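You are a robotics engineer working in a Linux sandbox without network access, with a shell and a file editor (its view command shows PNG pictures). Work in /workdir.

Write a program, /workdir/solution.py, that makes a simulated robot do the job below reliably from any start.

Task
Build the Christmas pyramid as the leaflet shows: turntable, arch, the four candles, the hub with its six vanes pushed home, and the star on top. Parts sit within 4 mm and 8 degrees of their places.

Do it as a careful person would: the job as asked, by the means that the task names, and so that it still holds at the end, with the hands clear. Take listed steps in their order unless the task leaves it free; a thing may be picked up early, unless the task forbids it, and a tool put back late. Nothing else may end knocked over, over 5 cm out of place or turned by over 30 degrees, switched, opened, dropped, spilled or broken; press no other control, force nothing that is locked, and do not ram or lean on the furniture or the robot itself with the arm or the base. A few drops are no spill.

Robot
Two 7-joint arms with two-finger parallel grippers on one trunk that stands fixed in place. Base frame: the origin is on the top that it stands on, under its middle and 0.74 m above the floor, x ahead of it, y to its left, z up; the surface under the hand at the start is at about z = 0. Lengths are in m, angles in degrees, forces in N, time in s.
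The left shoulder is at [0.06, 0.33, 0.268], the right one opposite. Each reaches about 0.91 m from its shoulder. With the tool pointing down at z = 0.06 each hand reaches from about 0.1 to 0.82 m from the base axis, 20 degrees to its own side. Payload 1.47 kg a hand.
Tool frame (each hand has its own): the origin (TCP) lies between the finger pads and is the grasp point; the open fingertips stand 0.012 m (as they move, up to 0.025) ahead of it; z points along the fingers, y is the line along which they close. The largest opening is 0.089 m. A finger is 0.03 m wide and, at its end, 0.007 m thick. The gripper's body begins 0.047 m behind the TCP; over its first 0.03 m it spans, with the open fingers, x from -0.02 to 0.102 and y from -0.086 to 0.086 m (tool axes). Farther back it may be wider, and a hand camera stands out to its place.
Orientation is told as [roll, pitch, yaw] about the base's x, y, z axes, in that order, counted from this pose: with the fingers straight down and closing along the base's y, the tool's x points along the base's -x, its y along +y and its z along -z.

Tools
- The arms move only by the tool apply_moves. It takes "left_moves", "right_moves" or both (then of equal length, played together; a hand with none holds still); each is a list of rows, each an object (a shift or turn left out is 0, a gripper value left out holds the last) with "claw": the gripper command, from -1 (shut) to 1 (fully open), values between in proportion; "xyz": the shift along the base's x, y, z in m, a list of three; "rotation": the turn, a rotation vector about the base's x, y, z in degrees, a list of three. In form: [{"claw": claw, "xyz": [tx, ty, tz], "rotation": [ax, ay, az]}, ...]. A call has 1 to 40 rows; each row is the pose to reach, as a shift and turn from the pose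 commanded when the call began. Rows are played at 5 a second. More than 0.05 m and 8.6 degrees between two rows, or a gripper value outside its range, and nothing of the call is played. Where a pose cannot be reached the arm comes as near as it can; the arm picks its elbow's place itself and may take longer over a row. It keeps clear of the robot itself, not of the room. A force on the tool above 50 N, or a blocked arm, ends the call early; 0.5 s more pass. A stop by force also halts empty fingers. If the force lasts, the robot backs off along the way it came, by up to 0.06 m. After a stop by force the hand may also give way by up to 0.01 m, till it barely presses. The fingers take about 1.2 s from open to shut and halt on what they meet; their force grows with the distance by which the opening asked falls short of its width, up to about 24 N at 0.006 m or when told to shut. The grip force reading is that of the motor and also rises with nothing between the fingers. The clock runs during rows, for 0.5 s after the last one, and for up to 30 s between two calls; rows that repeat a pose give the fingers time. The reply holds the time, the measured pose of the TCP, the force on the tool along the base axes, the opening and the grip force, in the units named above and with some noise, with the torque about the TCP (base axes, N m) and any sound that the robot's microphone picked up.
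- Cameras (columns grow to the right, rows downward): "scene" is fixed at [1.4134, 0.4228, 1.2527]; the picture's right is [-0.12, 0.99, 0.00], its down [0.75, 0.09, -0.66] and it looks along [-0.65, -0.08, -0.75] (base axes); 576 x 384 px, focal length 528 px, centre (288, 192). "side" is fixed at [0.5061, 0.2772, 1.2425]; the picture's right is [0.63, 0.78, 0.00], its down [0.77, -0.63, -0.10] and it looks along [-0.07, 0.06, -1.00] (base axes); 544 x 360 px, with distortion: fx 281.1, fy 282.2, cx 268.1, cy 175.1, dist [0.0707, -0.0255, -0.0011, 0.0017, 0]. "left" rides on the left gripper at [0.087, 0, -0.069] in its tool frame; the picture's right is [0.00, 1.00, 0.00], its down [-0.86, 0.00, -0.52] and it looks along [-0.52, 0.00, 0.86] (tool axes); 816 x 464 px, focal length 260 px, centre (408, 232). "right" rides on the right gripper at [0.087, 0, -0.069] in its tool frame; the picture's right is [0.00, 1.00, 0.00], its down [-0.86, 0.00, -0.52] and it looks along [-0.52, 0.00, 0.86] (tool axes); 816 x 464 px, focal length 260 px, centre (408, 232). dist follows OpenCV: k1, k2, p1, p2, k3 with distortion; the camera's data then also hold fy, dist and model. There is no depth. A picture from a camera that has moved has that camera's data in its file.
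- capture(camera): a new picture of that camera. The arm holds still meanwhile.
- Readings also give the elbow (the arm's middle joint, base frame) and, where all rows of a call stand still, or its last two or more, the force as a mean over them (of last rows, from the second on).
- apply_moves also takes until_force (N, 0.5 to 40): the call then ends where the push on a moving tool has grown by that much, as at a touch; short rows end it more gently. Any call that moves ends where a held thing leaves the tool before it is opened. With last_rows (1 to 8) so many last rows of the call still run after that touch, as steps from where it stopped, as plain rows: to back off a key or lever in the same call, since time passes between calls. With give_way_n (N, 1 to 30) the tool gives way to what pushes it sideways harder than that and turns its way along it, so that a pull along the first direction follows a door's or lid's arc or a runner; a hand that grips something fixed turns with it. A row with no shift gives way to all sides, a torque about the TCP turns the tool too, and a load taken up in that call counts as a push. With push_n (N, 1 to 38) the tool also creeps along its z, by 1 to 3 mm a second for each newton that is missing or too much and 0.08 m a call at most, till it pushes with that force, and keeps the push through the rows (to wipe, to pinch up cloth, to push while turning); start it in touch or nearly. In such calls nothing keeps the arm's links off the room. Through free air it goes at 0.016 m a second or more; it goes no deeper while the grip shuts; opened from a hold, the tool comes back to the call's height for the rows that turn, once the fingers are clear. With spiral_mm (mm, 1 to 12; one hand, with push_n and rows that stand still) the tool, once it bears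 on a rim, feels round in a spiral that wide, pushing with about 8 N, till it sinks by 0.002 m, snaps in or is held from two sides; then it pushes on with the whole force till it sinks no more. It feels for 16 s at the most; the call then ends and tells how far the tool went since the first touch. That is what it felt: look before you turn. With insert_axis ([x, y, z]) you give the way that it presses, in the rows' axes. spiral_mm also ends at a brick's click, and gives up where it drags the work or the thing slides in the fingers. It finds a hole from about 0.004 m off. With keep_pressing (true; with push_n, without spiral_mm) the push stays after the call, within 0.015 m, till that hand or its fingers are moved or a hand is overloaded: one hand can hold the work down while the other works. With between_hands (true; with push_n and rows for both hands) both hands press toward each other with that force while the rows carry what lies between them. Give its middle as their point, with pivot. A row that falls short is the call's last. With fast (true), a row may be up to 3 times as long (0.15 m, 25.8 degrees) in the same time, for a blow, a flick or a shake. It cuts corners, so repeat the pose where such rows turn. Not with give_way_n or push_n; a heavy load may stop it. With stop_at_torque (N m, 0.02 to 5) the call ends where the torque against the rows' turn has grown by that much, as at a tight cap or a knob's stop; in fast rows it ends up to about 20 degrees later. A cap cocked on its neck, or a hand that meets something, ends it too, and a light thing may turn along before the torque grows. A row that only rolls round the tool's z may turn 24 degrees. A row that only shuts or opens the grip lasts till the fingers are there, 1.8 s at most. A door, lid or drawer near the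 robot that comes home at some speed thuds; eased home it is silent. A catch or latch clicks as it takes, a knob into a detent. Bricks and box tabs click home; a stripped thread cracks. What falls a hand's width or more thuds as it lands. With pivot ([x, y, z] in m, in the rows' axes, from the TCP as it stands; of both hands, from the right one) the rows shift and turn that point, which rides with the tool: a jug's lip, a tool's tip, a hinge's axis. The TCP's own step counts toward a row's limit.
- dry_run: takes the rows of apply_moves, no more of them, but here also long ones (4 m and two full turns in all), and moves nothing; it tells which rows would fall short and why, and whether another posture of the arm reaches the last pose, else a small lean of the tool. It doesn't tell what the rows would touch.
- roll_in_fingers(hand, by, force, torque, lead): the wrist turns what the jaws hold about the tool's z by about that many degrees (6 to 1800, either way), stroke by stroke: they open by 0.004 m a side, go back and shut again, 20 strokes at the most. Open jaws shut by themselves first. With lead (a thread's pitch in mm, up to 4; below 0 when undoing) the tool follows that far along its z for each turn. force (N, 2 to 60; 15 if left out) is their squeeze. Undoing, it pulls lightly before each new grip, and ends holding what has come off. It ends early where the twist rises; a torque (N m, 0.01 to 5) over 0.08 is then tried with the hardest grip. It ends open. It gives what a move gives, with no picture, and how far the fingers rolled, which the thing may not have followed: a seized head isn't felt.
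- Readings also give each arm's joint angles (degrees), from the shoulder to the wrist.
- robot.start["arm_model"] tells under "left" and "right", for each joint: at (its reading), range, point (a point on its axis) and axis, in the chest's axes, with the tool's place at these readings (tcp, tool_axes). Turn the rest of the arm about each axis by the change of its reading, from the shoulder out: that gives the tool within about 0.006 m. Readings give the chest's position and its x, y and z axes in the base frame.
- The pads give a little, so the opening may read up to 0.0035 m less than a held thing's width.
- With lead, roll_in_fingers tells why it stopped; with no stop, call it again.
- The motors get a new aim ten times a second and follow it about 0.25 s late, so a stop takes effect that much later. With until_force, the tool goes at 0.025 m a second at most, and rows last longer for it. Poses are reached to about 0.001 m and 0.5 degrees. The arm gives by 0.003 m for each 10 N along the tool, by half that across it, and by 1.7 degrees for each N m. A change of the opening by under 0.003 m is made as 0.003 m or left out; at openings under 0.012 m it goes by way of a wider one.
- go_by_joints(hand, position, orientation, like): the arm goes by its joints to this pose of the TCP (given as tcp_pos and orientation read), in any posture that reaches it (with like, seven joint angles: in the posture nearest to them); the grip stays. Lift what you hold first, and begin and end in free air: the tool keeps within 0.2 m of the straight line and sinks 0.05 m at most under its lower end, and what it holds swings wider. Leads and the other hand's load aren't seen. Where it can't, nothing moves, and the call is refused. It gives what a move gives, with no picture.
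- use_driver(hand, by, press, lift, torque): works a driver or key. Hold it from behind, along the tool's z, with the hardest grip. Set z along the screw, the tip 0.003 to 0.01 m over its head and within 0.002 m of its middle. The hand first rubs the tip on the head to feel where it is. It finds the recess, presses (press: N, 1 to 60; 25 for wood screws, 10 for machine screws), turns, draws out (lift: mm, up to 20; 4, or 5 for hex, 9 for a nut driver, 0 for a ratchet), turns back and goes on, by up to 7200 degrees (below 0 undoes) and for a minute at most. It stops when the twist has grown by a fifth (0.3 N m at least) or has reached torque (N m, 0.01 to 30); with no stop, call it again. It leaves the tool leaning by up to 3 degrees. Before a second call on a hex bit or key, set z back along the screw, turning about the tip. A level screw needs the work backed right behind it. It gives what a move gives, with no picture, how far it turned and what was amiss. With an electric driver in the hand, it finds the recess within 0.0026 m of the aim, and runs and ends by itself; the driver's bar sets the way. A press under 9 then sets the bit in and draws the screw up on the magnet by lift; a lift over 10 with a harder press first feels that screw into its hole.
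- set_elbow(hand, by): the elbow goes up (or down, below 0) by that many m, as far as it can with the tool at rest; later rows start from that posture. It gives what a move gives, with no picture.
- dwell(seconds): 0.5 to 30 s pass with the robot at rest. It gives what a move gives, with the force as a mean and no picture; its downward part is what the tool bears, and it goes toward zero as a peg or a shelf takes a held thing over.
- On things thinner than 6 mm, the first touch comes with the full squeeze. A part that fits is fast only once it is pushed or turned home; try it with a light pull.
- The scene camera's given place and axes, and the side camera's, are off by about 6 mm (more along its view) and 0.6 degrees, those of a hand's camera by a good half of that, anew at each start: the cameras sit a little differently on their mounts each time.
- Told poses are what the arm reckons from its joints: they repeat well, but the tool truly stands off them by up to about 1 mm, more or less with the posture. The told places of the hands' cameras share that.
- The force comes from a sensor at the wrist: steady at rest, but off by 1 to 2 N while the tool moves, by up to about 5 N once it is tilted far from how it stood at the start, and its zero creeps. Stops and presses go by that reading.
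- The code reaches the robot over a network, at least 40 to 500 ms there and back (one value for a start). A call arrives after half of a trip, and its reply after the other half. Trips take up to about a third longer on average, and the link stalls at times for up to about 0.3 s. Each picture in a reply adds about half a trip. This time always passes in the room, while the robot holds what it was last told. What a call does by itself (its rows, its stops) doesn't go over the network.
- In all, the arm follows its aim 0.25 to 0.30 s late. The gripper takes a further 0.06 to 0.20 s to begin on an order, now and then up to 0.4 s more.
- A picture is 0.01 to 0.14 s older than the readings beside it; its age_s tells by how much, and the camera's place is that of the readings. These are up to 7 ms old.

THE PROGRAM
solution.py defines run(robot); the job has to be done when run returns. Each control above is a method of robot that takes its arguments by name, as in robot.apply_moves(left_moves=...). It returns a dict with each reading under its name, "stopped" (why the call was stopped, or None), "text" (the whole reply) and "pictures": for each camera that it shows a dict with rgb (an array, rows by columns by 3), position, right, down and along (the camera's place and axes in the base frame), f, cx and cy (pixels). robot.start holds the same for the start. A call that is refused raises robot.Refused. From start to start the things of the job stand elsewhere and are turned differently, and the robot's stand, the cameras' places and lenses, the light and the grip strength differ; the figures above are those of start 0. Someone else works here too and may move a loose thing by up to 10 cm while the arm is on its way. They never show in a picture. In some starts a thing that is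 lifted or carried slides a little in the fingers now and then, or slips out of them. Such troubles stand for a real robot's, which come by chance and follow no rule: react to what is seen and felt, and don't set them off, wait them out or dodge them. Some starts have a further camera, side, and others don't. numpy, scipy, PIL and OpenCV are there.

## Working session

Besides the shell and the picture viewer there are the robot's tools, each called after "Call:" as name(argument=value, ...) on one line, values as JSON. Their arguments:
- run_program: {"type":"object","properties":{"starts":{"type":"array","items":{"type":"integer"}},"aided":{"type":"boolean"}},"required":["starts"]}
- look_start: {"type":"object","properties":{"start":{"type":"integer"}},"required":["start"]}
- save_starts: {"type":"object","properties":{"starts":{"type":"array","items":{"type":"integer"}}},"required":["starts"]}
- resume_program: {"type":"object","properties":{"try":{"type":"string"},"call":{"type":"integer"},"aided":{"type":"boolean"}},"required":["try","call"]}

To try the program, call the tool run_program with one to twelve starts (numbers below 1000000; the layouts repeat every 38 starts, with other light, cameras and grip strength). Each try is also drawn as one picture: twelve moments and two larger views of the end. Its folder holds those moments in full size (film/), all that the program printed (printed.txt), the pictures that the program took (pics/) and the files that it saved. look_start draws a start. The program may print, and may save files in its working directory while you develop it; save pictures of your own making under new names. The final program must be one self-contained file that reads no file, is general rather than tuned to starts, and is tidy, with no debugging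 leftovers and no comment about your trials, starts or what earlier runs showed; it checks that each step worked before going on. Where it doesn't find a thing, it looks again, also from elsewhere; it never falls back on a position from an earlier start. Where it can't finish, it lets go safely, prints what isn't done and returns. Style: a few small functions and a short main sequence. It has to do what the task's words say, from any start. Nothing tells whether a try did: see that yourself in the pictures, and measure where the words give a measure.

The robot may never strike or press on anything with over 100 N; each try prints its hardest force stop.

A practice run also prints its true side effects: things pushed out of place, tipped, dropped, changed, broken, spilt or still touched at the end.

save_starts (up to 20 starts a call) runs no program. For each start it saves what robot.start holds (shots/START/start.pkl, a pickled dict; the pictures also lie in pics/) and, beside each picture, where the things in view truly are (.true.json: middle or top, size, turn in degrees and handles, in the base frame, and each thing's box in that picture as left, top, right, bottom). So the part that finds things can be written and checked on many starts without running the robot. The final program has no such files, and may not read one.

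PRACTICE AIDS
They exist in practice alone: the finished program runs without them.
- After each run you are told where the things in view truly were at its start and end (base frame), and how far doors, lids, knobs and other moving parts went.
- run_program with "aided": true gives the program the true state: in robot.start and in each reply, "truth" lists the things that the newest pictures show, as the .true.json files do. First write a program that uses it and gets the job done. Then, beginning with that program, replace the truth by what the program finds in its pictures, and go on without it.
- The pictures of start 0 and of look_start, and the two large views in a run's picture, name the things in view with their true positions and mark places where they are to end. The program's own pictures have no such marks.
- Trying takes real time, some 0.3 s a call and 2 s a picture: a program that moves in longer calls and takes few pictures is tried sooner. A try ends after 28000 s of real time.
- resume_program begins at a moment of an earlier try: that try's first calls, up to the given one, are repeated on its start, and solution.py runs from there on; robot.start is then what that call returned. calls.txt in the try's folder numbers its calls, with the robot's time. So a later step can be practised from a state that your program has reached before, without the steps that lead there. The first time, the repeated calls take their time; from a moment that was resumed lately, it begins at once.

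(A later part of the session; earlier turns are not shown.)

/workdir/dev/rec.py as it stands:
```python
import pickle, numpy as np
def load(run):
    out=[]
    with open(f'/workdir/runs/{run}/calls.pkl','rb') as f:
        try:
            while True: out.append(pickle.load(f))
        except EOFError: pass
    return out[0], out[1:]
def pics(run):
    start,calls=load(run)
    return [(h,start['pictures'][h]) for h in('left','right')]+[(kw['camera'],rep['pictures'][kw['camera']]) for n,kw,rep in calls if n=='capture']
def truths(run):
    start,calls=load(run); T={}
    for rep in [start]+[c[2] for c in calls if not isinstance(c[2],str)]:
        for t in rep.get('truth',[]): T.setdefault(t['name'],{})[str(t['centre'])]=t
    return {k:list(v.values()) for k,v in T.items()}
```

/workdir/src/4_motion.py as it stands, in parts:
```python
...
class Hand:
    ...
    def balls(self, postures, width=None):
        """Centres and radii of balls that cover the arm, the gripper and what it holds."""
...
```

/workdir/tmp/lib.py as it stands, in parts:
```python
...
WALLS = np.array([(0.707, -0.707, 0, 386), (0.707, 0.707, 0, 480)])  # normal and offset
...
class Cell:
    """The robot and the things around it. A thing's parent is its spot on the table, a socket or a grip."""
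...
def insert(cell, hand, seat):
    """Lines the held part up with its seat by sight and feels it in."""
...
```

```bash
cd /workdir && cat > tmp/d5.py <<'E'
import sys; sys.path.insert(0,'/workdir/dev'); sys.path.insert(0,'/workdir/tmp')
from rec import *; from lib import *
np.set_printoptions(precision=0, suppress=True, linewidth=200)
start,calls=load('030_start238')
class R: pass
R.start=start; cell=Cell(R); h=cell.left; q=None
def wall(q):
    c,r=h.balls(q); d=(c[0]@WALLS[:,:3].T+WALLS[:,3]).min(1)-r; i=d.argmin(); return f'wall {d[i]:.0f} ball {i} {c[0,i]}'
for n,kw,rep in calls[19:52]:
    if n=='go_by_joints' and kw['hand']=='left':
        print('REF ' if isinstance(rep,str) else 'ok  ',np.array(kw['like']),np.array(kw['position'])*1000,wall(np.array(kw['like'])),'' if isinstance(rep,str) else (np.array(rep['left_joint angles']),np.array(rep['left_elbow'])*1000,wall(np.array(rep['left_joint angles']))))
        if not isinstance(rep,str) and rep['stopped']: print(rep['text'])
E
OMP_NUM_THREADS=1 python tmp/d5.py; ls runs/030_start238/film
```

```text
REF  [ -27. -100.   30.  158.   34.  118.  -15.] [154. 219. 236.] wall 18 ball 6 [-226.  225.  299.] 
REF  [-31. -89.  24. 146.  27. 120. -16.] [154. 219. 306.] wall 31 ball 6 [-213.  219.  349.] 
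ok   [-34. -78.  19. 130.  23. 125. -16.] [154. 219. 386.] wall 46 ball 6 [-192.  218.  402.] (array([-33., -78.,  19., 130.,  23., 124., -15.]), array([-161.,  165.,  380.]), 'wall 42 ball 6 [-193.  223.  403.]')
REF  [ -27. -100.   30.  158.   34.  118.  -15.] [154. 219. 236.] wall 18 ball 6 [-226.  225.  299.] 
REF  [-31. -89.  24. 146.  27. 120. -16.] [154. 219. 306.] wall 31 ball 6 [-213.  219.  349.] 
ok   [-35. -67.  17. 115.  21. 130. -14.] [155. 220. 456.] wall 51 ball 6 [-169.  234.  447.] (array([-34., -67.,  17., 115.,  21., 129., -13.]), array([-139.,  179.,  430.]), 'wall 47 ball 6 [-170.  239.  449.]')
REF  [ -27. -100.   30.  158.   34.  118.  -15.] [154. 219. 236.] wall 18 ball 6 [-226.  225.  299.] 
REF  [ -48. -110.   28.  156.   36.  131.   27.] [154. 219. 236.] wall 92 ball 0 [ 27. 360. 268.] 
ok   [-35. -56.  16.  97.  20. 136. -11.] [155. 220. 525.] wall 58 ball 6 [-136.  257.  491.] (array([-35., -56.,  16.,  97.,  20., 136., -11.]), array([-107.,  196.,  475.]), 'wall 58 ball 6 [-136.  257.  491.]')
REF  [ -48. -110.   28.  156.   36.  131.   27.] [154. 219. 236.] wall 92 ball 0 [ 27. 360. 268.] 
REF  [-51. -97.  22. 144.  29. 130.  26.] [154. 219. 306.] wall 92 ball 0 [ 25. 359. 268.] 
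ok   [-47. -97.  16. 144.  55. 108.  56.] [251. 159. 402.] wall 92 ball 0 [ 27. 361. 268.] (array([-14., -61.,  13., 113.,  11., 116.,  27.]), array([-162.,  262.,  454.]), 'wall -19 ball 6 [-172.  330.  468.]')
time_s: 51.5
left_tcp_pos: [0.1871, 0.2513, 0.4925]
left_orientation: [2.7, 11.0, -151.8]
left_force: [0.1, 0.1, 0.2]
left_wrist_torque: [-0.02, 0.01, -0.01]
left_width: 0.0451
left_gripper_force: 0.1
left_joint angles: [-14.1, -61.2, 13.1, 112.7, 11.0, 116.1, 27.2]
left_elbow: [-0.1619, 0.2619, 0.454]
right_tcp_pos: [0.3697, -0.3843, 0.391]
right_orientation: [-0.1, 0.2, 141.1]
right_force: [0.0, -0.5, 0.2]
right_wrist_torque: [0.09, 0.01, 0.01]
right_width: 0.0888
right_gripper_force: 0.1
right_joint angles: [-9.9, -30.2, 0.0, 118.1, 0.0, 91.8, 29.0]
right_elbow: [-0.04, -0.3132, 0.5478]
the left forearm leant on something, up to 73 N
chest position: [-0.0, 0.0001, 0.2679]
chest axes: [[1.0, 0.0, 0.0], [0.0, 1.0, 0.0], [0.0, 0.0, 1.0]]
hardest press of base, trunk or arm so far: 55 N
stops so far: 1
stopped (left hand): the arm was blocked (forearm on something outside); the commanded pose is now the measured one
ok   [-25. -23.  33.  91.   0. 104.  14.] [400. 245. 501.] wall 95 ball 0 [ 41. 371. 268.] (array([-24., -23.,  32.,  91.,  -0., 104.,  15.]), array([  6., 276., 556.]), 'wall 95 ball 0 [ 42. 371. 268.]')
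REF  [ -30. -101.   30.  158.   34.  120.   73.] [154. 219. 236.] wall 32 ball 6 [-220.  209.  291.] 
ok   [-25. -12.  40.  68.  -6. 118.  20.] [393. 231. 570.] wall 95 ball 0 [ 41. 371. 268.] (array([-24., -12.,  39.,  68.,  -6., 118.,  20.]), array([ 54., 291., 563.]), 'wall 95 ball 0 [ 42. 371. 268.]')
REF  [ -30. -101.   30.  158.   34.  120.   73.] [154. 219. 236.] wall 32 ball 6 [-220.  209.  291.] 
ok   [-37. -79.  19. 130.  24. 126.  71.] [154. 219. 386.] wall 59 ball 6 [-187.  204.  397.] (array([-37., -79.,  19., 130.,  24., 126.,  71.]), array([-151.,  149.,  374.]), 'wall 58 ball 6 [-188.  205.  397.]')
REF  [ -30. -101.   30.  158.   34.  120.   73.] [154. 219. 236.] wall 32 ball 6 [-220.  209.  291.] 
ok   [-38. -68.  17. 115.  21. 131.  73.] [155. 220. 455.] wall 66 ball 6 [-165.  218.  443.] (array([-38., -68.,  17., 114.,  21., 131.,  73.]), array([-130.,  162.,  424.]), 'wall 64 ball 6 [-165.  219.  444.]')
REF  [ -30. -101.   30.  158.   34.  120.   73.] [154. 219. 236.] wall 32 ball 6 [-220.  209.  291.] 
ok   [-40. -62.  17. 104.  21. 135.  73.] [154. 219. 496.] wall 73 ball 6 [-147.  225.  468.] (array([-39., -62.,  17., 104.,  21., 134.,  74.]), array([-113.,  172.,  452.]), 'wall 68 ball 6 [-148.  231.  470.]')
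REF  [ -30. -101.   30.  158.   34.  120.   73.] [154. 219. 236.] wall 32 ball 6 [-220.  209.  291.] 
ok   [-22. -30.   0. 118.   0.  92.  74.] [352. 447. 391.] wall 41 ball 6 [-60. 357. 548.] (array([-22., -30.,   0., 118.,   0.,  92.,  74.]), array([-33., 292., 548.]), 'wall 42 ball 6 [-59. 357. 549.]')
ok   [ 78. -30.   0. 118.   0.  92.  39.] [128.  23. 391.] wall 46 ball 4 [ 35. 445. 471.] (array([ 74., -30.,   2., 118.,   1.,  92.,  37.]), array([ 30., 427., 548.]), 'wall 42 ball 4 [ 28. 443. 471.]')
ok   [116. -72. -29. 142. -23. 113.  39.] [161. 208. 304.] wall 60 ball 2 [ 47. 431. 295.] (array([113., -71., -29., 142., -22., 112.,  37.]), array([186., 562., 406.]), 'wall 57 ball 2 [ 43. 430. 297.]')
ok   [111. -80. -34. 155. -27. 109.  39.] [155. 218. 235.] wall 51 ball 5 [185. 583. 363.] (array([106., -77., -32., 156., -25., 106.,  34.]), array([162., 587., 378.]), 'wall 27 ball 5 [157. 588. 379.]')
00_0s.png
01_11s.png
02_40s.png
03_57s.png
04_69s.png
05_83s.png
06_93s.png
07_109s.png
08_135s.png
09_170s.png
10_197s.png
11_219s.png
```

```bash
cd /workdir; ls; wc -l src/*.py; cat src/1*.py src/2*.py
```

```text
__pycache__
cases
dev
pics
runs
shots
solution.py
src
start0
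tmp
  222 src/1_geometry.py
   81 src/2_things.py
  282 src/3_sight.py
  288 src/4_motion.py
  244 src/5_cell.py
  362 src/6_job.py
 1479 total
"""Builds the Christmas pyramid from the parts on the table, as the leaflet shows.

Every thing is a small solid model. It is found by its colour in the pictures of the hand cameras
and then fitted to their edges; the same models keep the arms clear. Lengths are in mm, angles in
degrees, and a pose is a 4 x 4 matrix.
"""
import contextlib
import copy
import itertools
from collections import Counter, namedtuple

import cv2
import numpy as np
from numpy.linalg import inv, norm
from scipy.ndimage import binary_opening, maximum_filter
from scipy.sparse.csgraph import dijkstra
from scipy.spatial.distance import cdist
from scipy.spatial.transform import Rotation


class Hopeless(Exception):
    """The job can't be finished."""


class Trouble(Exception):
    """A step did not work."""


class NoWay(Trouble):
    """An arm can't get somewhere."""


class Missing(Trouble):
    """A thing has to be looked for again."""

    def __init__(self, thing, why="is not where it was"):
        super().__init__(f"the {NAMES[thing.shape]} {why}")
        self.thing = thing


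# ---------------------------------------------------------------- geometry

def pose(at=(0, 0, 0), turn=(0, 0, 0)):
    T = np.eye(4)
    T[:3, :3], T[:3, 3] = Rotation.from_rotvec(turn, degrees=True).as_matrix(), at
    return T


def pose_of_axes(at, axes):
    return pose(at, Rotation.from_matrix(np.transpose(axes)).as_rotvec(degrees=True))


def shift(x=0, y=0, z=0):
    return pose((x, y, z))


def turn(x=0, y=0, z=0):
    return pose(turn=(x, y, z))


def turn_of(T):
    return Rotation.from_matrix(T[..., :3, :3]).as_rotvec(degrees=True)


def yaw_of(T):
    return np.degrees(np.arctan2(T[1, 0], T[0, 0]))


def tilt_of(T):
    return np.degrees(np.arccos(np.clip(T[2, 2], -1, 1)))


def level(T):
    """The pose set upright, if it leans only a little."""
    return shift(*T[:3, 3]) @ turn(z=yaw_of(T)) if tilt_of(T) < 10 else T


def apply(T, points):
    return np.asarray(points) @ np.swapaxes(T[..., :3, :3], -1, -2) + T[..., None, :3, 3]


def unit(v):
    return v / np.maximum(norm(v, axis=-1, keepdims=True), 1e-9)


def one_per_cell(places, size):
    """The indices of the first place in each cell of a grid."""
    return np.unique(places // size, axis=0, return_index=True)[1]


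class Frame:
    """A pose within a parent frame. With a shape it is a thing that is seen and kept clear of."""

    def __init__(self, local=np.eye(4), parent=None, shape=None):
        self.local, self.parent, self.shape = local, parent, shape

    @property
    def pose(self):
        return self.parent.pose @ self.local if self.parent else self.local

    @property
    def chain(self):
        """This frame and those that carry it."""
        return [self, *(self.parent.chain if self.parent else ())]

    @property
    def stack(self):
        """This thing and the things that it stands on."""
        return [frame for frame in self.chain if frame.shape]

    @property
    def holder(self):
        """The thing that this frame is fixed to, if any."""
        return next((frame for frame in self.chain[1:] if frame.shape), None)

    def rides_on(self, frame):
        return frame in self.chain

    def attach(self, parent):
        self.local, self.parent = inv(parent.pose) @ self.pose, parent

    def hides(self, eye, points):
        back = inv(self.pose)
        return self.shape.hides(apply(back, [eye])[0], apply(back, points))


class Shape:
    """Convex solids, each a stack of corner loops, and marks: (loop, normal) drawn on their faces."""

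    def __init__(self, solids, marks=()):
        self.solids = [np.asarray(loops, float) for loops in solids]
        edges, planes = zip(*map(self.edges_and_planes, self.solids))
        self.planes = np.vstack(planes)
        self.first = np.cumsum([0] + [len(p) for p in planes[:-1]])
        corners = np.vstack([loops.reshape(-1, 3) for loops in self.solids])
        self.centre = (corners.min(0) + corners.max(0)) / 2
        self.radius = norm(corners - self.centre, axis=1).max()
        edges = np.vstack(edges)
        middle, seam = edges[:, :2].mean(1), False
        for face, across in ((edges[:, 2], edges[:, 3]), (edges[:, 3], edges[:, 2])):
            under, over = (self.distance(middle + 0.6 * across + k * face) for k in (-0.6, 0.6))
            seam = seam | ((under < 0) & (over > 0))
        drawn = [np.stack([loop, np.roll(loop, -1, 0), loop * 0 + n, loop * 0 + n], 1) for loop, n in marks]
        self.start, self.end, self.face1, self.face2 = np.vstack([edges[~seam], *drawn]).transpose(1, 0, 2)
        self.sharp = (self.face1 * self.face2).sum(1) < 0.6
        self.sharp[(~seam).sum():] = True
        self.points = np.linspace(self.start, self.end, 13).reshape(-1, 3)

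    @staticmethod
    def edges_and_planes(loops):
        """Edges as (start, end, normal, normal) and bounding planes as (normal, offset)."""
        after = np.roll(loops, -1, 1)
        sides = unit(np.cross(after[:-1] - loops[1:], after[1:] - loops[:-1]))
        caps = unit(np.cross(loops, after).sum(1))[[0, -1], None].repeat(loops.shape[1], 1)
        faces, on = np.vstack([caps[:1], sides, caps[1:]]), np.vstack([loops[:1], loops])
        faces *= np.sign(((on - loops.mean((0, 1))) * faces).sum(2))[..., None]
        around = np.stack([loops, after, faces[:-1], faces[1:]], 2)
        along = np.stack([loops[:-1], loops[1:], faces[1:-1], np.roll(faces[1:-1], 1, 1)], 2)
        normals = np.vstack([faces.reshape(-1, 3), np.eye(3), -np.eye(3)])
        planes = np.c_[normals, (loops @ normals.T).max((0, 1))]
        return np.vstack([around, along]).reshape(-1, 4, 3), np.unique(planes.round(5), axis=0)

    def distance(self, points):
        """A lower bound of each point's distance from the shape, below zero inside it."""
        return np.maximum.reduceat(points @ self.planes[:, :3].T - self.planes[:, 3], self.first, 1).min(1)

    def contour(self, eye, project, spacing):
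        """Points on the edges that face the eye, evenly spaced in the projection, and the edges' directions."""
        front1, front2 = (((eye - self.start) * normal).sum(1) > 0 for normal in (self.face1, self.face2))
        shown = (front1 != front2) | (front1 & self.sharp)
        end, back = self.end[shown], (self.start - self.end)[shown]
        length = norm(project(end + back) - project(end), axis=1).clip(1e-6, 600)
        marks = np.arange(spacing / 2, length.sum(), spacing)
        k = np.searchsorted(length.cumsum(), marks)
        points = end[k] + back[k] * ((length.cumsum()[k] - marks) / length[k])[:, None]
        seen = ~self.hides(eye, points)
        return points[seen], unit(back[k])[seen]

    def hides(self, eye, points):
        """Which of the points have the shape between them and the eye."""
        rays = points - eye
        hidden = norm(np.cross(unit(rays), self.centre - eye), axis=1) < self.radius
        rate = rays[hidden] @ self.planes[:, :3].T + 1e-9
        cut = (self.planes[:, 3] - 0.2 - self.planes[:, :3] @ eye) / rate
        enters = np.maximum.reduceat(np.where(rate < 0, cut, 0), self.first, 1).clip(0)
        leaves = np.minimum.reduceat(np.where(rate > 0, cut, 1), self.first, 1).clip(None, 1)
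        hidden[hidden] = (enters < leaves).any(1)
        return hidden


def ring(r, z, x=0, y=0, n=24):
    a = (np.arange(n) + 0.5) * 2 * np.pi / n
    return np.c_[x + r * np.cos(a), y + r * np.sin(a), np.full(n, z)]


def oblong(w, d, z, x=0, y=0):
    return np.array([(x + i * w / 2, y + j * d / 2, z) for i, j in ((1, 1), (-1, 1), (-1, -1), (1, -1))])


def lathe(profile, x=0, y=0, n=24):
    return np.array([ring(r, z, x, y, n) for r, z in profile])


def box(w, d, z0, z1, x=0, y=0):
    return np.array([oblong(w, d, z, x, y) for z in (z0, z1)])


def slab(w, d, corner=6):
    """A board with rounded corners."""
    loops = lathe([(corner, 0), (corner, 12)], n=16)
    return loops + np.sign(loops) * (w / 2 - corner, d / 2 - corner, 0)


def plate(outline, thickness, y=0):
    """An outline in the x-z plane, given a thickness."""
    return np.array([[(x, y + side * thickness / 2, z) for x, z in outline] for side in (-1, 1)])


def mirrored(half):
    return half + [(-x, z) for x, z in reversed(half)]


# ---------------------------------------------------------------- the things, each with its foot at z = 0

UP = (0, 0, 1)
SIDES = (-1, 1)
CUPS = [(57.3 * i, 57.3 * j) for i in SIDES for j in SIDES]
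COLLARS = (-63, -21, 21, 63)
HOUSINGS = [(x, 25 * j) for j in SIDES for x in (-60, 0, 60)]
SLOTS = [turn(z=a) @ shift(28, 0, 14) @ turn(x=35) @ turn(y=90) @ turn(z=-90) for a in range(0, 360, 60)]
TREES = [(31 * np.cos(a), 31 * np.sin(a)) for a in np.radians((90, 210, 330))]
BOUGHS = ([(12.4, 33), (4.7, 48)], [(9.9, 48), (3.4, 65)], [(6.9, 65), (0.3, 82)])

BASE = Shape(
    [lathe([(99.8, 1), (99.8, 12.4), (95.8, 20)], n=64), lathe([(9, 20), (9, 38)]),
     *(box(20.4, 22.2, 20, 38, 64 * i) for i in SIDES), *(lathe([(10.85, 20), (10.85, 34)], *c) for c in CUPS)],
    [(ring(3.3, 38), UP), *((oblong(12.8, 14.8, 38, 64 * i), UP) for i in SIDES),
     *((ring(7.5, 34, *c), UP) for c in CUPS)])
TURNTABLE = Shape(
    [lathe([(46, 20), (46, 26)], n=48), lathe([(6.9, 26), (6.9, 128), (3.5, 136)]), lathe([(3, 0), (3, 20)], n=12),
     lathe([(3, 136), (3, 191.5), (1.2, 196)], n=12), *(lathe(b, *t, n=16) for t in TREES for b in BOUGHS)])
ARCH = Shape(
    [box(32, 14, 150, 164),
     *(plate([(58 * i, 0), (70 * i, 0), (70 * i, 106), (58 * i, 100.5)], 14) for i in SIDES),
     *(plate([(58 * i, 100.5), (70 * i, 106), (16 * i, 164), (16 * i, 150)], 14) for i in SIDES)],
    [(ring(3.55, 164), UP)])
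CANDLE = Shape([lathe([(7, 0), (7, 66), (1.3, 74.5)])])
HUB = Shape(
    [lathe([(32.33, 0), (32.33, 26)], n=6), lathe([(2.9, 26), (2.9, 38)], n=12)],
    [(apply(slot, oblong(12.6, 3.6, 0)), slot[:3, 2]) for slot in SLOTS])
VANE = Shape([plate(mirrored([(6, 18), (21, 73.5), (14, 86)]), 3), box(12, 3, 0, 18)])
STAR = Shape(
    [lathe([(7.8, 0), (7.8, 13.5), (2, 22)]),
     *(apply(shift(z=30) @ turn(y=a), plate([(0, 0), (5.3, 7.3), (0, 21), (-5.3, 7.3)], 4)) for a in range(0, 360, 72))])
BOARD = Shape(
    [slab(180, 130), lathe([(8, 12), (8, 30)], 0, -35), *(box(20.4, 22.2, 12, 30, 64 * i, 45) for i in SIDES)])
BLOCK = Shape([slab(170, 55), *(lathe([(11, 12), (11, 24)], x) for x in COLLARS)])
RACK = Shape([slab(190, 95, 8), *(box(20, 11, 12, 24, *h) for h in HOUSINGS)])
LEAFLET = Shape([[oblong(420, 3, 0, 0, -95), oblong(420, 3, 266, 0, 52)], box(420, 192, 0, 2)])
TRUNK = Shape(
    [lathe([(53, 0), (53, 55)], n=12), box(170, 64, 55, 110, -43), lathe([(24, 110), (24, 900)], -25, n=12),
     *(lathe([(r, 0), (r, top)], 60, 330 * i, n=12) for i in SIDES for r, top in ((80, 130), (66, 300)))])
WALLS = np.array([(0.707, -0.707, 0, 386), (0.707, 0.707, 0, 480)])  # normal and offset

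# The things that stand on the table: the turn after which each looks the same, and its colour at some heights.
LOOKS = {
    BASE: (180, {16: "wood"}), LEAFLET: (360, {1: "white"}), RACK: (180, {10: "wood"}), BLOCK: (180, {10: "wood"}),
    BOARD: (360, {10: "wood"}), TURNTABLE: (120, {24: "wood", 36: "fir", 52: "fir"}), HUB: (60, {8: "red", 22: "red"}),
    STAR: (180, {4: "wood", 12: "wood", 30: "wood"})}
NAMES = {BASE: "base", TURNTABLE: "turntable", ARCH: "arch", CANDLE: "candle", HUB: "hub", VANE: "vane", STAR: "star",
         BOARD: "parts board", BLOCK: "candle block", RACK: "vane rack", LEAFLET: "leaflet"}

# What holds the other parts at first, and the seats of all parts in the leaflet's order.
HOMES = {ARCH: (BOARD, [shift(0, 45, 12)]), CANDLE: (BLOCK, [shift(x, 0, 12) for x in COLLARS]),
         VANE: (RACK, [shift(*housing, 12) for housing in HOUSINGS])}
SEATS = {TURNTABLE: (BASE, [shift(z=22)]), ARCH: (BASE, [shift(z=20)]), CANDLE: (BASE, [shift(*c, 20) for c in CUPS]),
         HUB: (TURNTABLE, [shift(z=176)]), VANE: (HUB, [slot @ shift(z=-15) for slot in SLOTS]),
         STAR: (HUB, [shift(z=26)])}

# How a fallen part looks and lies: its colour, points that have it, its centre of mass and its rests.
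Fall = namedtuple("Fall", "colour points weight rests")
FALLS = {
    TURNTABLE: Fall("wood", [(0, 0, 23), *ring(36, 23, n=5), (0, 0, 95), (0, 0, 120)], (0, 0, 50),
                    [turn(x=tilt) for tilt in (25, 45, 65, 90, 105)]),
    ARCH: Fall("wood", [(0, 0, 157), *((64 * i, 0, z) for i in SIDES for z in (20, 90))], (0, 0, 90), [turn(x=90)]),
    CANDLE: Fall("red", [(0, 0, z) for z in (33, 8, 58)], (0, 0, 34), [turn(x=90)]),
    HUB: Fall("red", ring(18, 13, n=6), (0, 0, 13), [turn(y=tilt) for tilt in (0, 90, 155)]),
    VANE: Fall("wood", [(0, 0, 60), (0, 0, 35), (0, 0, 9), (12, 0, 73), (-12, 0, 73)], (0, 0, 54), [turn(x=90)]),
    STAR: Fall("wood", [(0, 0, 7), (0, 0, 30)], (0, 0, 15), [turn(x=98)])}

# How a part is handled: the turn between equal seatings, how deep it goes into its seat and with
# what push (N), and its grips. The first is the usual one; the others also take it where it lies.
Kind = namedtuple("Kind", "seat_turn depth push grips")
Grip = namedtuple("Grip", "at width opening yaws")
FACES, EDGES, ANY = (0, 180), (90, 270), range(0, 360, 30)
KINDS = {
    TURNTABLE: Kind(30, 16, 3, [Grip((0, 0, 165), 6, 45, ANY), Grip((0, 0, 110), 14, 40, ANY)]),
    ARCH: Kind(180, 48, 5, [Grip((0, 0, 158), 14, 45, FACES), *(Grip((64 * i, 0, 80), 12, 28, EDGES) for i in SIDES)]),
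    CANDLE: Kind(30, 14, 5, [Grip((0, 0, 55), 14, 36, ANY), Grip((0, 0, 45), 14, 26, ANY)]),
    HUB: Kind(30, 20, 3, [Grip((0, 0, 17), 56, 76, ANY[1::2]), Grip((0, 0, 15), 64, 80, ANY[::2])]),
    VANE: Kind(180, 15, 8, [Grip((0, 0, 68), 3, 25, FACES), Grip((0, 0, 72), 42, 52, EDGES),
                            Grip((0, 0, 4), 12, 19, EDGES)]),
    STAR: Kind(60, 12, 3, [Grip((0, 0, 44.5), 4, 30, FACES), Grip((0, 0, 36), 40, 52, EDGES)])}
```

```bash
cd /workdir; cat src/3*.py
```

```text
# ---------------------------------------------------------------- sight

DOWN = turn(y=180)
CAMERA = shift(86.8, 0, -69.8) @ turn(y=-31.13) @ turn(z=90)


def looking(target, distance, heading, dip):
    """The tool pose whose camera sees the target from that distance, heading and dip."""
    camera = shift(*target) @ turn(z=heading) @ turn(y=90 + dip) @ turn(z=90) @ shift(z=-distance)
    return camera @ inv(CAMERA)


class View:
    """One picture of a hand camera, and the parts of the robot that stood in its way."""

    def __init__(self, picture, mount, robot_parts=()):
        told = pose_of_axes(np.multiply(picture["position"], 1000), [picture[k] for k in ("right", "down", "along")])
        self.picture, self.tool, self.mount = picture, told @ inv(CAMERA), mount
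        self.camera = Frame(self.tool @ mount)
        self.robot_parts = [Frame(part.pose, shape=part.shape) for part in robot_parts]
        self.f, self.centre = picture["f"], np.array([picture["cx"], picture["cy"]]) - 0.5
        self.rgb = np.asarray(picture["rgb"], np.float32) / 255
        self.size = np.array(self.rgb.shape[1::-1])
        self.lab = cv2.cvtColor(self.rgb, cv2.COLOR_RGB2Lab)
        slope = cv2.Sobel(self.lab, -1, 1, 0) / 8 + 1j * cv2.Sobel(self.lab, -1, 0, 1) / 8
        grain = (slope ** 2).sum(2)
        grain /= np.abs(grain) + 6
        self.set_grain(np.dstack([grain.real, grain.imag]).astype(np.float32))

    def set_grain(self, grain):
        """The grain is the direction of the edge at each pixel, as a vector at twice its angle."""
        self.grain, self.soft_grain = grain, cv2.GaussianBlur(grain, (0, 0), 1.2)

    def project(self, points):
        local = apply(inv(self.camera.pose), points)
        return self.f * local[..., :2] / np.maximum(local[..., 2:], 1) + self.centre


def sample(image, pixels):
    pixels = np.asarray(pixels, np.float32).clip(-9, 9999)
    return cv2.remap(image, pixels[..., 0], pixels[..., 1], cv2.INTER_LINEAR)


def pixels_and_normals(view, T, points, directions):
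    pixels = view.project(apply(T, points))
    return pixels, unit(view.project(apply(T, points + directions)) - pixels)[..., ::-1] * (1, -1)


def outline(view, thing, scene):
    """Points on the thing's visible edges, in its own frame, and the edges' normals in the picture."""
    T, eye = thing.pose, view.camera.pose[:3, 3]
    points, directions = thing.shape.contour(apply(inv(T), [eye])[0], lambda p: view.project(apply(T, p)), 2.5)
    pixels, normals = pixels_and_normals(view, T, points, directions)
    seen = ((pixels > 4) & (pixels < view.size - 5)).all(1)
    for other in [*scene, *view.robot_parts]:
        seen[seen] = other is thing or ~other.hides(eye, apply(T, points[seen]))
    return points[seen], normals[seen]


def outlines(views, things, scene):
    found = [(view, thing, *outline(view, thing, scene)) for view in views for thing in things]
    return [item for item in found if len(item[2]) > 3]


def agreement(grain, pixels, normals):
    """How clearly the picture has an edge of the expected direction at each pixel, from -1 to 1."""
    x, y, found = normals[..., 0], normals[..., 1], sample(grain, pixels)
    return found[..., 0] * (x * x - y * y) + found[..., 1] * 2 * x * y


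def evidence(views, things, scene):
    """The agreement of the pictures with each visible point of the things' outlines."""
    return np.hstack([0, *(agreement(view.grain, view.project(apply(thing.pose, points))[None], normals)[0]
                           for view, thing, points, normals in outlines(views, things, scene))])


def support(views, things, scene):
    """How well the pictures bear out the things' poses; small if too little of them is in view."""
    scores = evidence(views, things, scene)
    return scores.sum() / max(25, len(scores))


def scan(views, things, scene, frame, spans, step=1.5):
    """Moves the frame to the best of a grid of poses: spans gives x, y, z and the turns about them."""
    edges = outlines(views, things, scene)
    if not edges:
        return 0
    T = frame.pose
    lever = max(norm(apply(inv(T) @ thing.pose, points), axis=1).mean() for _, thing, points, _ in edges)
    steps = [step] * 3 + [np.degrees(step / lever)] * 3
    grid = np.array(list(itertools.product(*(np.linspace(-s, s, 2 * int(np.ceil(s / d)) + 1)
                                             for s, d in zip(spans, steps)))))
    moves = np.tile(np.eye(4), (len(grid), 1, 1))
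    moves[:, :3, :3], moves[:, :3, 3] = Rotation.from_rotvec(grid[:, 3:], degrees=True).as_matrix(), grid[:, :3]
    score = 0
    for view, thing, points, normals in edges:
        every = 1 + len(points) // 120
        moved = T @ (inv(moves) if frame is view.camera else moves) @ inv(T) @ thing.pose
        pixels = view.project(apply(moved, points[::every]))
        score = score + every * agreement(view.soft_grain, pixels, normals[::every]).sum(1)
    frame.local = frame.local @ moves[np.argmax(score)]
    return score.max() / max(25, sum(len(edge[2]) for edge in edges))


def nearest_edges(view, pixels, normals, reach):
    """The distance along each normal to the picture's nearest clear edge, and a weight for it."""
    steps = np.arange(-reach - 1.5, reach + 1.51, 0.5)
    lines = pixels[:, None] + steps[:, None] * normals[:, None]
    profile = sum(sample(view.lab, lines + k * normals[:, None, ::-1] * (1, -1)) for k in (-1, 0, 1)) / 3
    slope = norm(profile[:, 4:] + profile[:, 3:-1] - profile[:, 1:-3] - profile[:, :-4], axis=2) / 3
    before, peak, after, steps = slope[:, :-2], slope[:, 1:-1], slope[:, 2:], steps[3:-3]
    merit = ((peak >= before) & (peak > after)) * np.sqrt(peak) * np.exp(-(steps / reach) ** 2)
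    best = np.arange(len(pixels)), merit.argmax(1)
    offset = steps[best[1]] + (before - after)[best] / 4 / np.minimum((before - 2 * peak + after)[best], -1e-6)
    return offset, (merit[best] > 0) * np.clip((peak[best] - 1) / 4, 0, 1)


def edge_equations(view, thing, points, normals, frames, reach):
    """How the frames' shifts and turns move each outline point across its edge, and how far off it is."""
    world, camera = apply(thing.pose, points), view.camera.pose
    local = apply(inv(camera), world)
    slope = np.c_[normals, -(normals * local[:, :2]).sum(1) / local[:, 2]] * view.f / local[:, 2:] @ camera[:3, :3].T
    columns = []
    for frame in frames:
        T, sign = frame.pose, thing.rides_on(frame) - view.camera.rides_on(frame)
        columns += [sign * slope @ T[:3, :3], sign * np.radians(np.cross(world - T[:3, 3], slope)) @ T[:3, :3]]
    return np.hstack(columns), *nearest_edges(view, view.project(world), normals, reach)


def fit(views, things, scene, freedom, reaches=(4, 3, 2, 1.5, 1.5)):
    """Fits the things' outlines to the pictures. freedom: {frame: spread of its six coordinates}."""
    spread, total = np.concatenate(list(freedom.values())), 0
    for i, reach in enumerate(reaches):
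        if i % 2 == 0:
            edges = outlines(views, things, scene)
        if not edges:
            return
        J, offset, weight = map(np.concatenate, zip(*(edge_equations(*edge, freedom, reach) for edge in edges)))
        J, step = J * spread, np.zeros(len(spread))
        for _ in range(5):
            w = weight / (1 + ((J @ step - offset) / (0.3 * reach)) ** 2)
            step = np.linalg.solve(J.T * w @ J + np.eye(len(spread)), J.T @ (w * offset) - total)
        total = total + step
        for frame, move in zip(freedom, (step * spread).reshape(-1, 6)):
            frame.local = frame.local @ pose(move[:3], move[3:])


def tint(rgb, colour):
    """How surely each pixel has the colour, from 0 to 1."""
    r, g, b = np.log(cv2.GaussianBlur(rgb, (0, 0), 0.7) + 0.05).transpose(2, 0, 1)
    red = r - g - np.maximum(g - b, 0) - 0.2
    lead = {"red": red, "wood": np.min([r - b - 0.25, r - g + 0.06, -red], 0),
            "white": np.min([0.25 - np.abs(r - b), r - g + 0.1, g + 1.4], 0),
            "green": np.minimum(g - r - 0.08, g - b), "fir": np.minimum(g - r - 0.2, g - (r + b) / 2 - 0.35)}[colour]
    return np.clip(lead / 0.08 + 0.5, 0, 1)


def paint_tops(image, scene, project, highest=np.inf):
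    """Paints the scene's solids into the image, each as the height of its top."""
    solids = [apply(thing.pose, solid.reshape(-1, 3)) for thing in scene for solid in thing.shape.solids]
    for corners in sorted(solids, key=lambda corners: corners[:, 2].max()):
        if 0 < corners[:, 2].max() < highest:
            hull = cv2.convexHull(project(corners).clip(-9999, 9999).astype(np.int32))
            cv2.fillConvexPoly(image, hull, corners[:, 2].max())
    return image


def tops_in(view, scene):
    tops = paint_tops(np.full(view.rgb.shape[:2], -9, np.float32), scene + view.robot_parts, view.project)
    return cv2.dilate(tops, np.ones((3, 3)))


def colour_share(views, scene, colour, places):
    """The share of the views that show the colour at each place, leaving out what the scene may hide."""
    total = 0
    for view in views:
        tops, tinted = tops_in(view, scene), tint(view.rgb, colour)
        total = total + np.array([sample(np.dstack([tinted, 0 * tinted + 1]) * (tops < layer[0, 0, 2] - 1)[..., None],
                                         view.project(layer)) for layer in places])
    return total[..., 0] / (total[..., 1] + 0.7)


def layers(xs, ys, heights):
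    return np.stack(np.meshgrid(heights, xs, ys, indexing="ij"), -1)[..., [1, 2, 0]]


def table_outline(views):
    """The corners of the green table top."""
    places = layers(np.arange(-100, 1000, 8), np.arange(-600, 1100, 8), [0])
    green = colour_share(views, [], "green", places)[0] > 0.5
    return cv2.convexHull(places[0, binary_opening(green, iterations=2), :2].astype(np.float32))[:, 0]


def inset(table, places):
    """How far each place lies inside the table's outline."""
    inward = unit(np.roll(table, -1, 0) - table)[:, ::-1] * (-1, 1)
    return (np.asarray(places)[..., :2] @ inward.T - (table * inward).sum(1)).min(-1)


def guesses(views, scene, table, shape, rest):
    """Likely places on the table for a shape that rests so: where its colour fills it and ends beside it."""
    period, colours = LOOKS[shape]
    step, heights = np.clip(shape.radius / 30, 2, 6), np.add(list(colours), rest[2, 3])
    places = layers(*(np.arange(c.min() - shape.radius, c.max() + shape.radius, step) for c in table.T), heights)
    across = step * np.arange(-(shape.radius // step) - 5, shape.radius // step + 6)
    probes = layers(across, across, heights)
    share = np.float32([colour_share(views, scene, colour, [layer])[0] for colour, layer in zip(colours.values(), places)])
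    stride = int(np.ceil(np.radians(period / 12) * shape.radius / step / 3))
    yaws, scores = np.arange(0, period, period / 12 / stride), []
    for yaw in yaws:
        gap = shape.distance(apply(inv(turn(z=yaw) @ rest), probes.reshape(-1, 3))).reshape(probes.shape[:3]) / step
        inside, beside = (m / m.sum((1, 2), keepdims=True).clip(1) for m in (gap < 0.3, (gap > 1.5) & (gap < 4.5)))
        scores.append(np.mean([cv2.filter2D(layer, -1, kernel, borderType=cv2.BORDER_CONSTANT)
                               for layer, kernel in zip(share, inside - beside)], 0))
    scores = np.array(scores)
    best = scores.max(0) * (inset(table, places[0]) > -shape.radius ** 2 / 500)
    peaks = np.argwhere((best == maximum_filter(best, 9)) & (best > max(0.1, 0.7 * best.max())))
    return [shift(*places[0, i, j, :2]) @ turn(z=yaws[k])
            for i, j in sorted(peaks, key=lambda peak: -best[tuple(peak)])[:4]
            for k in range(scores[:, i, j].argmax() % stride, len(yaws), stride) if scores[k, i, j] > 0.85 * best[i, j]]



LOW = 50  # a fallen part may lie on what is lower than this
TILTS = np.array([turn(x, y) for x, y in sorted(itertools.product(range(-32, 33, 8), repeat=2), key=norm)[:57]])


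def unexplained(view, scene):
    """The view without the edges that the scene accounts for."""
    known = (tops_in(view, scene) > LOW).astype(np.uint8)
    for _, thing, points, _ in outlines([view], scene, scene):
        for pixel in view.project(apply(thing.pose, points)).round().astype(int):
            cv2.circle(known, pixel, 2, 1, -1)
    view = copy.copy(view)
    view.set_grain(view.grain * (known == 0)[..., None])
    return view


def sunk(shape, rest, places, relief):
    """The pose in which the shape settles at each place, tilted by what lies beneath it."""
    points, turns = apply(rest, shape.points), TILTS @ rest
    order = points[:, 2].argsort()
    underside = order[one_per_cell(points[order, :2], 9)]
    ground = relief(places[:, None] + points[underside, :2])
    clearance = -apply(turns, shape.points[underside])[..., 2]
    weight = apply(turns, [FALLS[shape].weight])[:, 0, 2] + 0.02 * norm(turn_of(TILTS), axis=1)
    tilt, uneven = np.zeros(len(places), int), np.ptp(ground, axis=1) > 0
    tilt[uneven] = np.argmin([(ground[uneven] + c).max(1) + w for c, w in zip(clearance, weight)], 0)
    poses = turns[tilt]
    poses[:, :3, 3] += np.c_[places, (ground + clearance[tilt]).max(1)]
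    return poses


def hints(view, scene, colour):
    """How far each pixel speaks for a fallen part of that colour, from -1 to 1; 0 where one would be hidden."""
    alike = [thing for thing in scene if (thing.shape in (CANDLE, HUB)) == (colour == "red")]
    weight = np.where(tops_in(view, alike) > 0, 1.25, 2)
    return np.float32((tops_in(view, scene) <= LOW) * (weight * tint(view.rgb, colour) - 1))


def fallen_guesses(views, scene, table, shape):
    """Likely poses of a part that has fallen: those in which its colour and its edges show best."""
    fall, step, corner = FALLS[shape], np.clip(shape.radius / 16, 2.5, 4), table.min(0) - 200
    heights = paint_tops(np.zeros((2000, 2000), np.float32), scene, lambda points: points[:, :2] - corner, LOW)
    images = [hints(view, scene, fall.colour) for view in views]
    votes = lambda points: sum(sample(image, view.project(points)) for image, view in zip(images, views))
    grid = layers(*(np.arange(c.min(), c.max(), step) for c in table.T), (4, 16, 28, 44, 64))
    tally = (np.max([votes(layer) for layer in grid], 0) * (inset(table, grid[0]) > 20)).ravel()
    likeliest = np.argsort(-tally)[:min((tally > 0.4).sum(), 20000 // len(fall.rests))]
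    places, found = grid[0].reshape(-1, 3)[likeliest, :2], []
    for rest in fall.rests if len(places) else ():
        edges = shape.contour(500 * rest[2, :3], lambda points: apply(rest, points)[:, :2], shape.radius / 8)
        for yaw in range(0, 360, 5):
            anchored = turn(z=yaw) @ rest @ inv(shift(*fall.points[0]))
            poses = sunk(shape, anchored, places, lambda points: sample(heights, points - corner))
            colour = votes(apply(poses, fall.points)).mean(1)
            if len(poses := poses[colour > 0.3]):
                score = 0.2 * colour[colour > 0.3] + sum(
                    agreement(view.soft_grain, *pixels_and_normals(view, poses, *edges)).mean(1) for view in views)
                found += [(score[i], poses[i]) for i in score.argsort()[-5:]]
    poses = np.array([T for _, T in sorted(found, key=lambda item: -item[0])]).reshape(-1, 4, 4)
    return list(poses[np.sort(one_per_cell(np.c_[poses[:, :3, 3], 30 * poses[:, :3, 2]], 16))[:12]])
```

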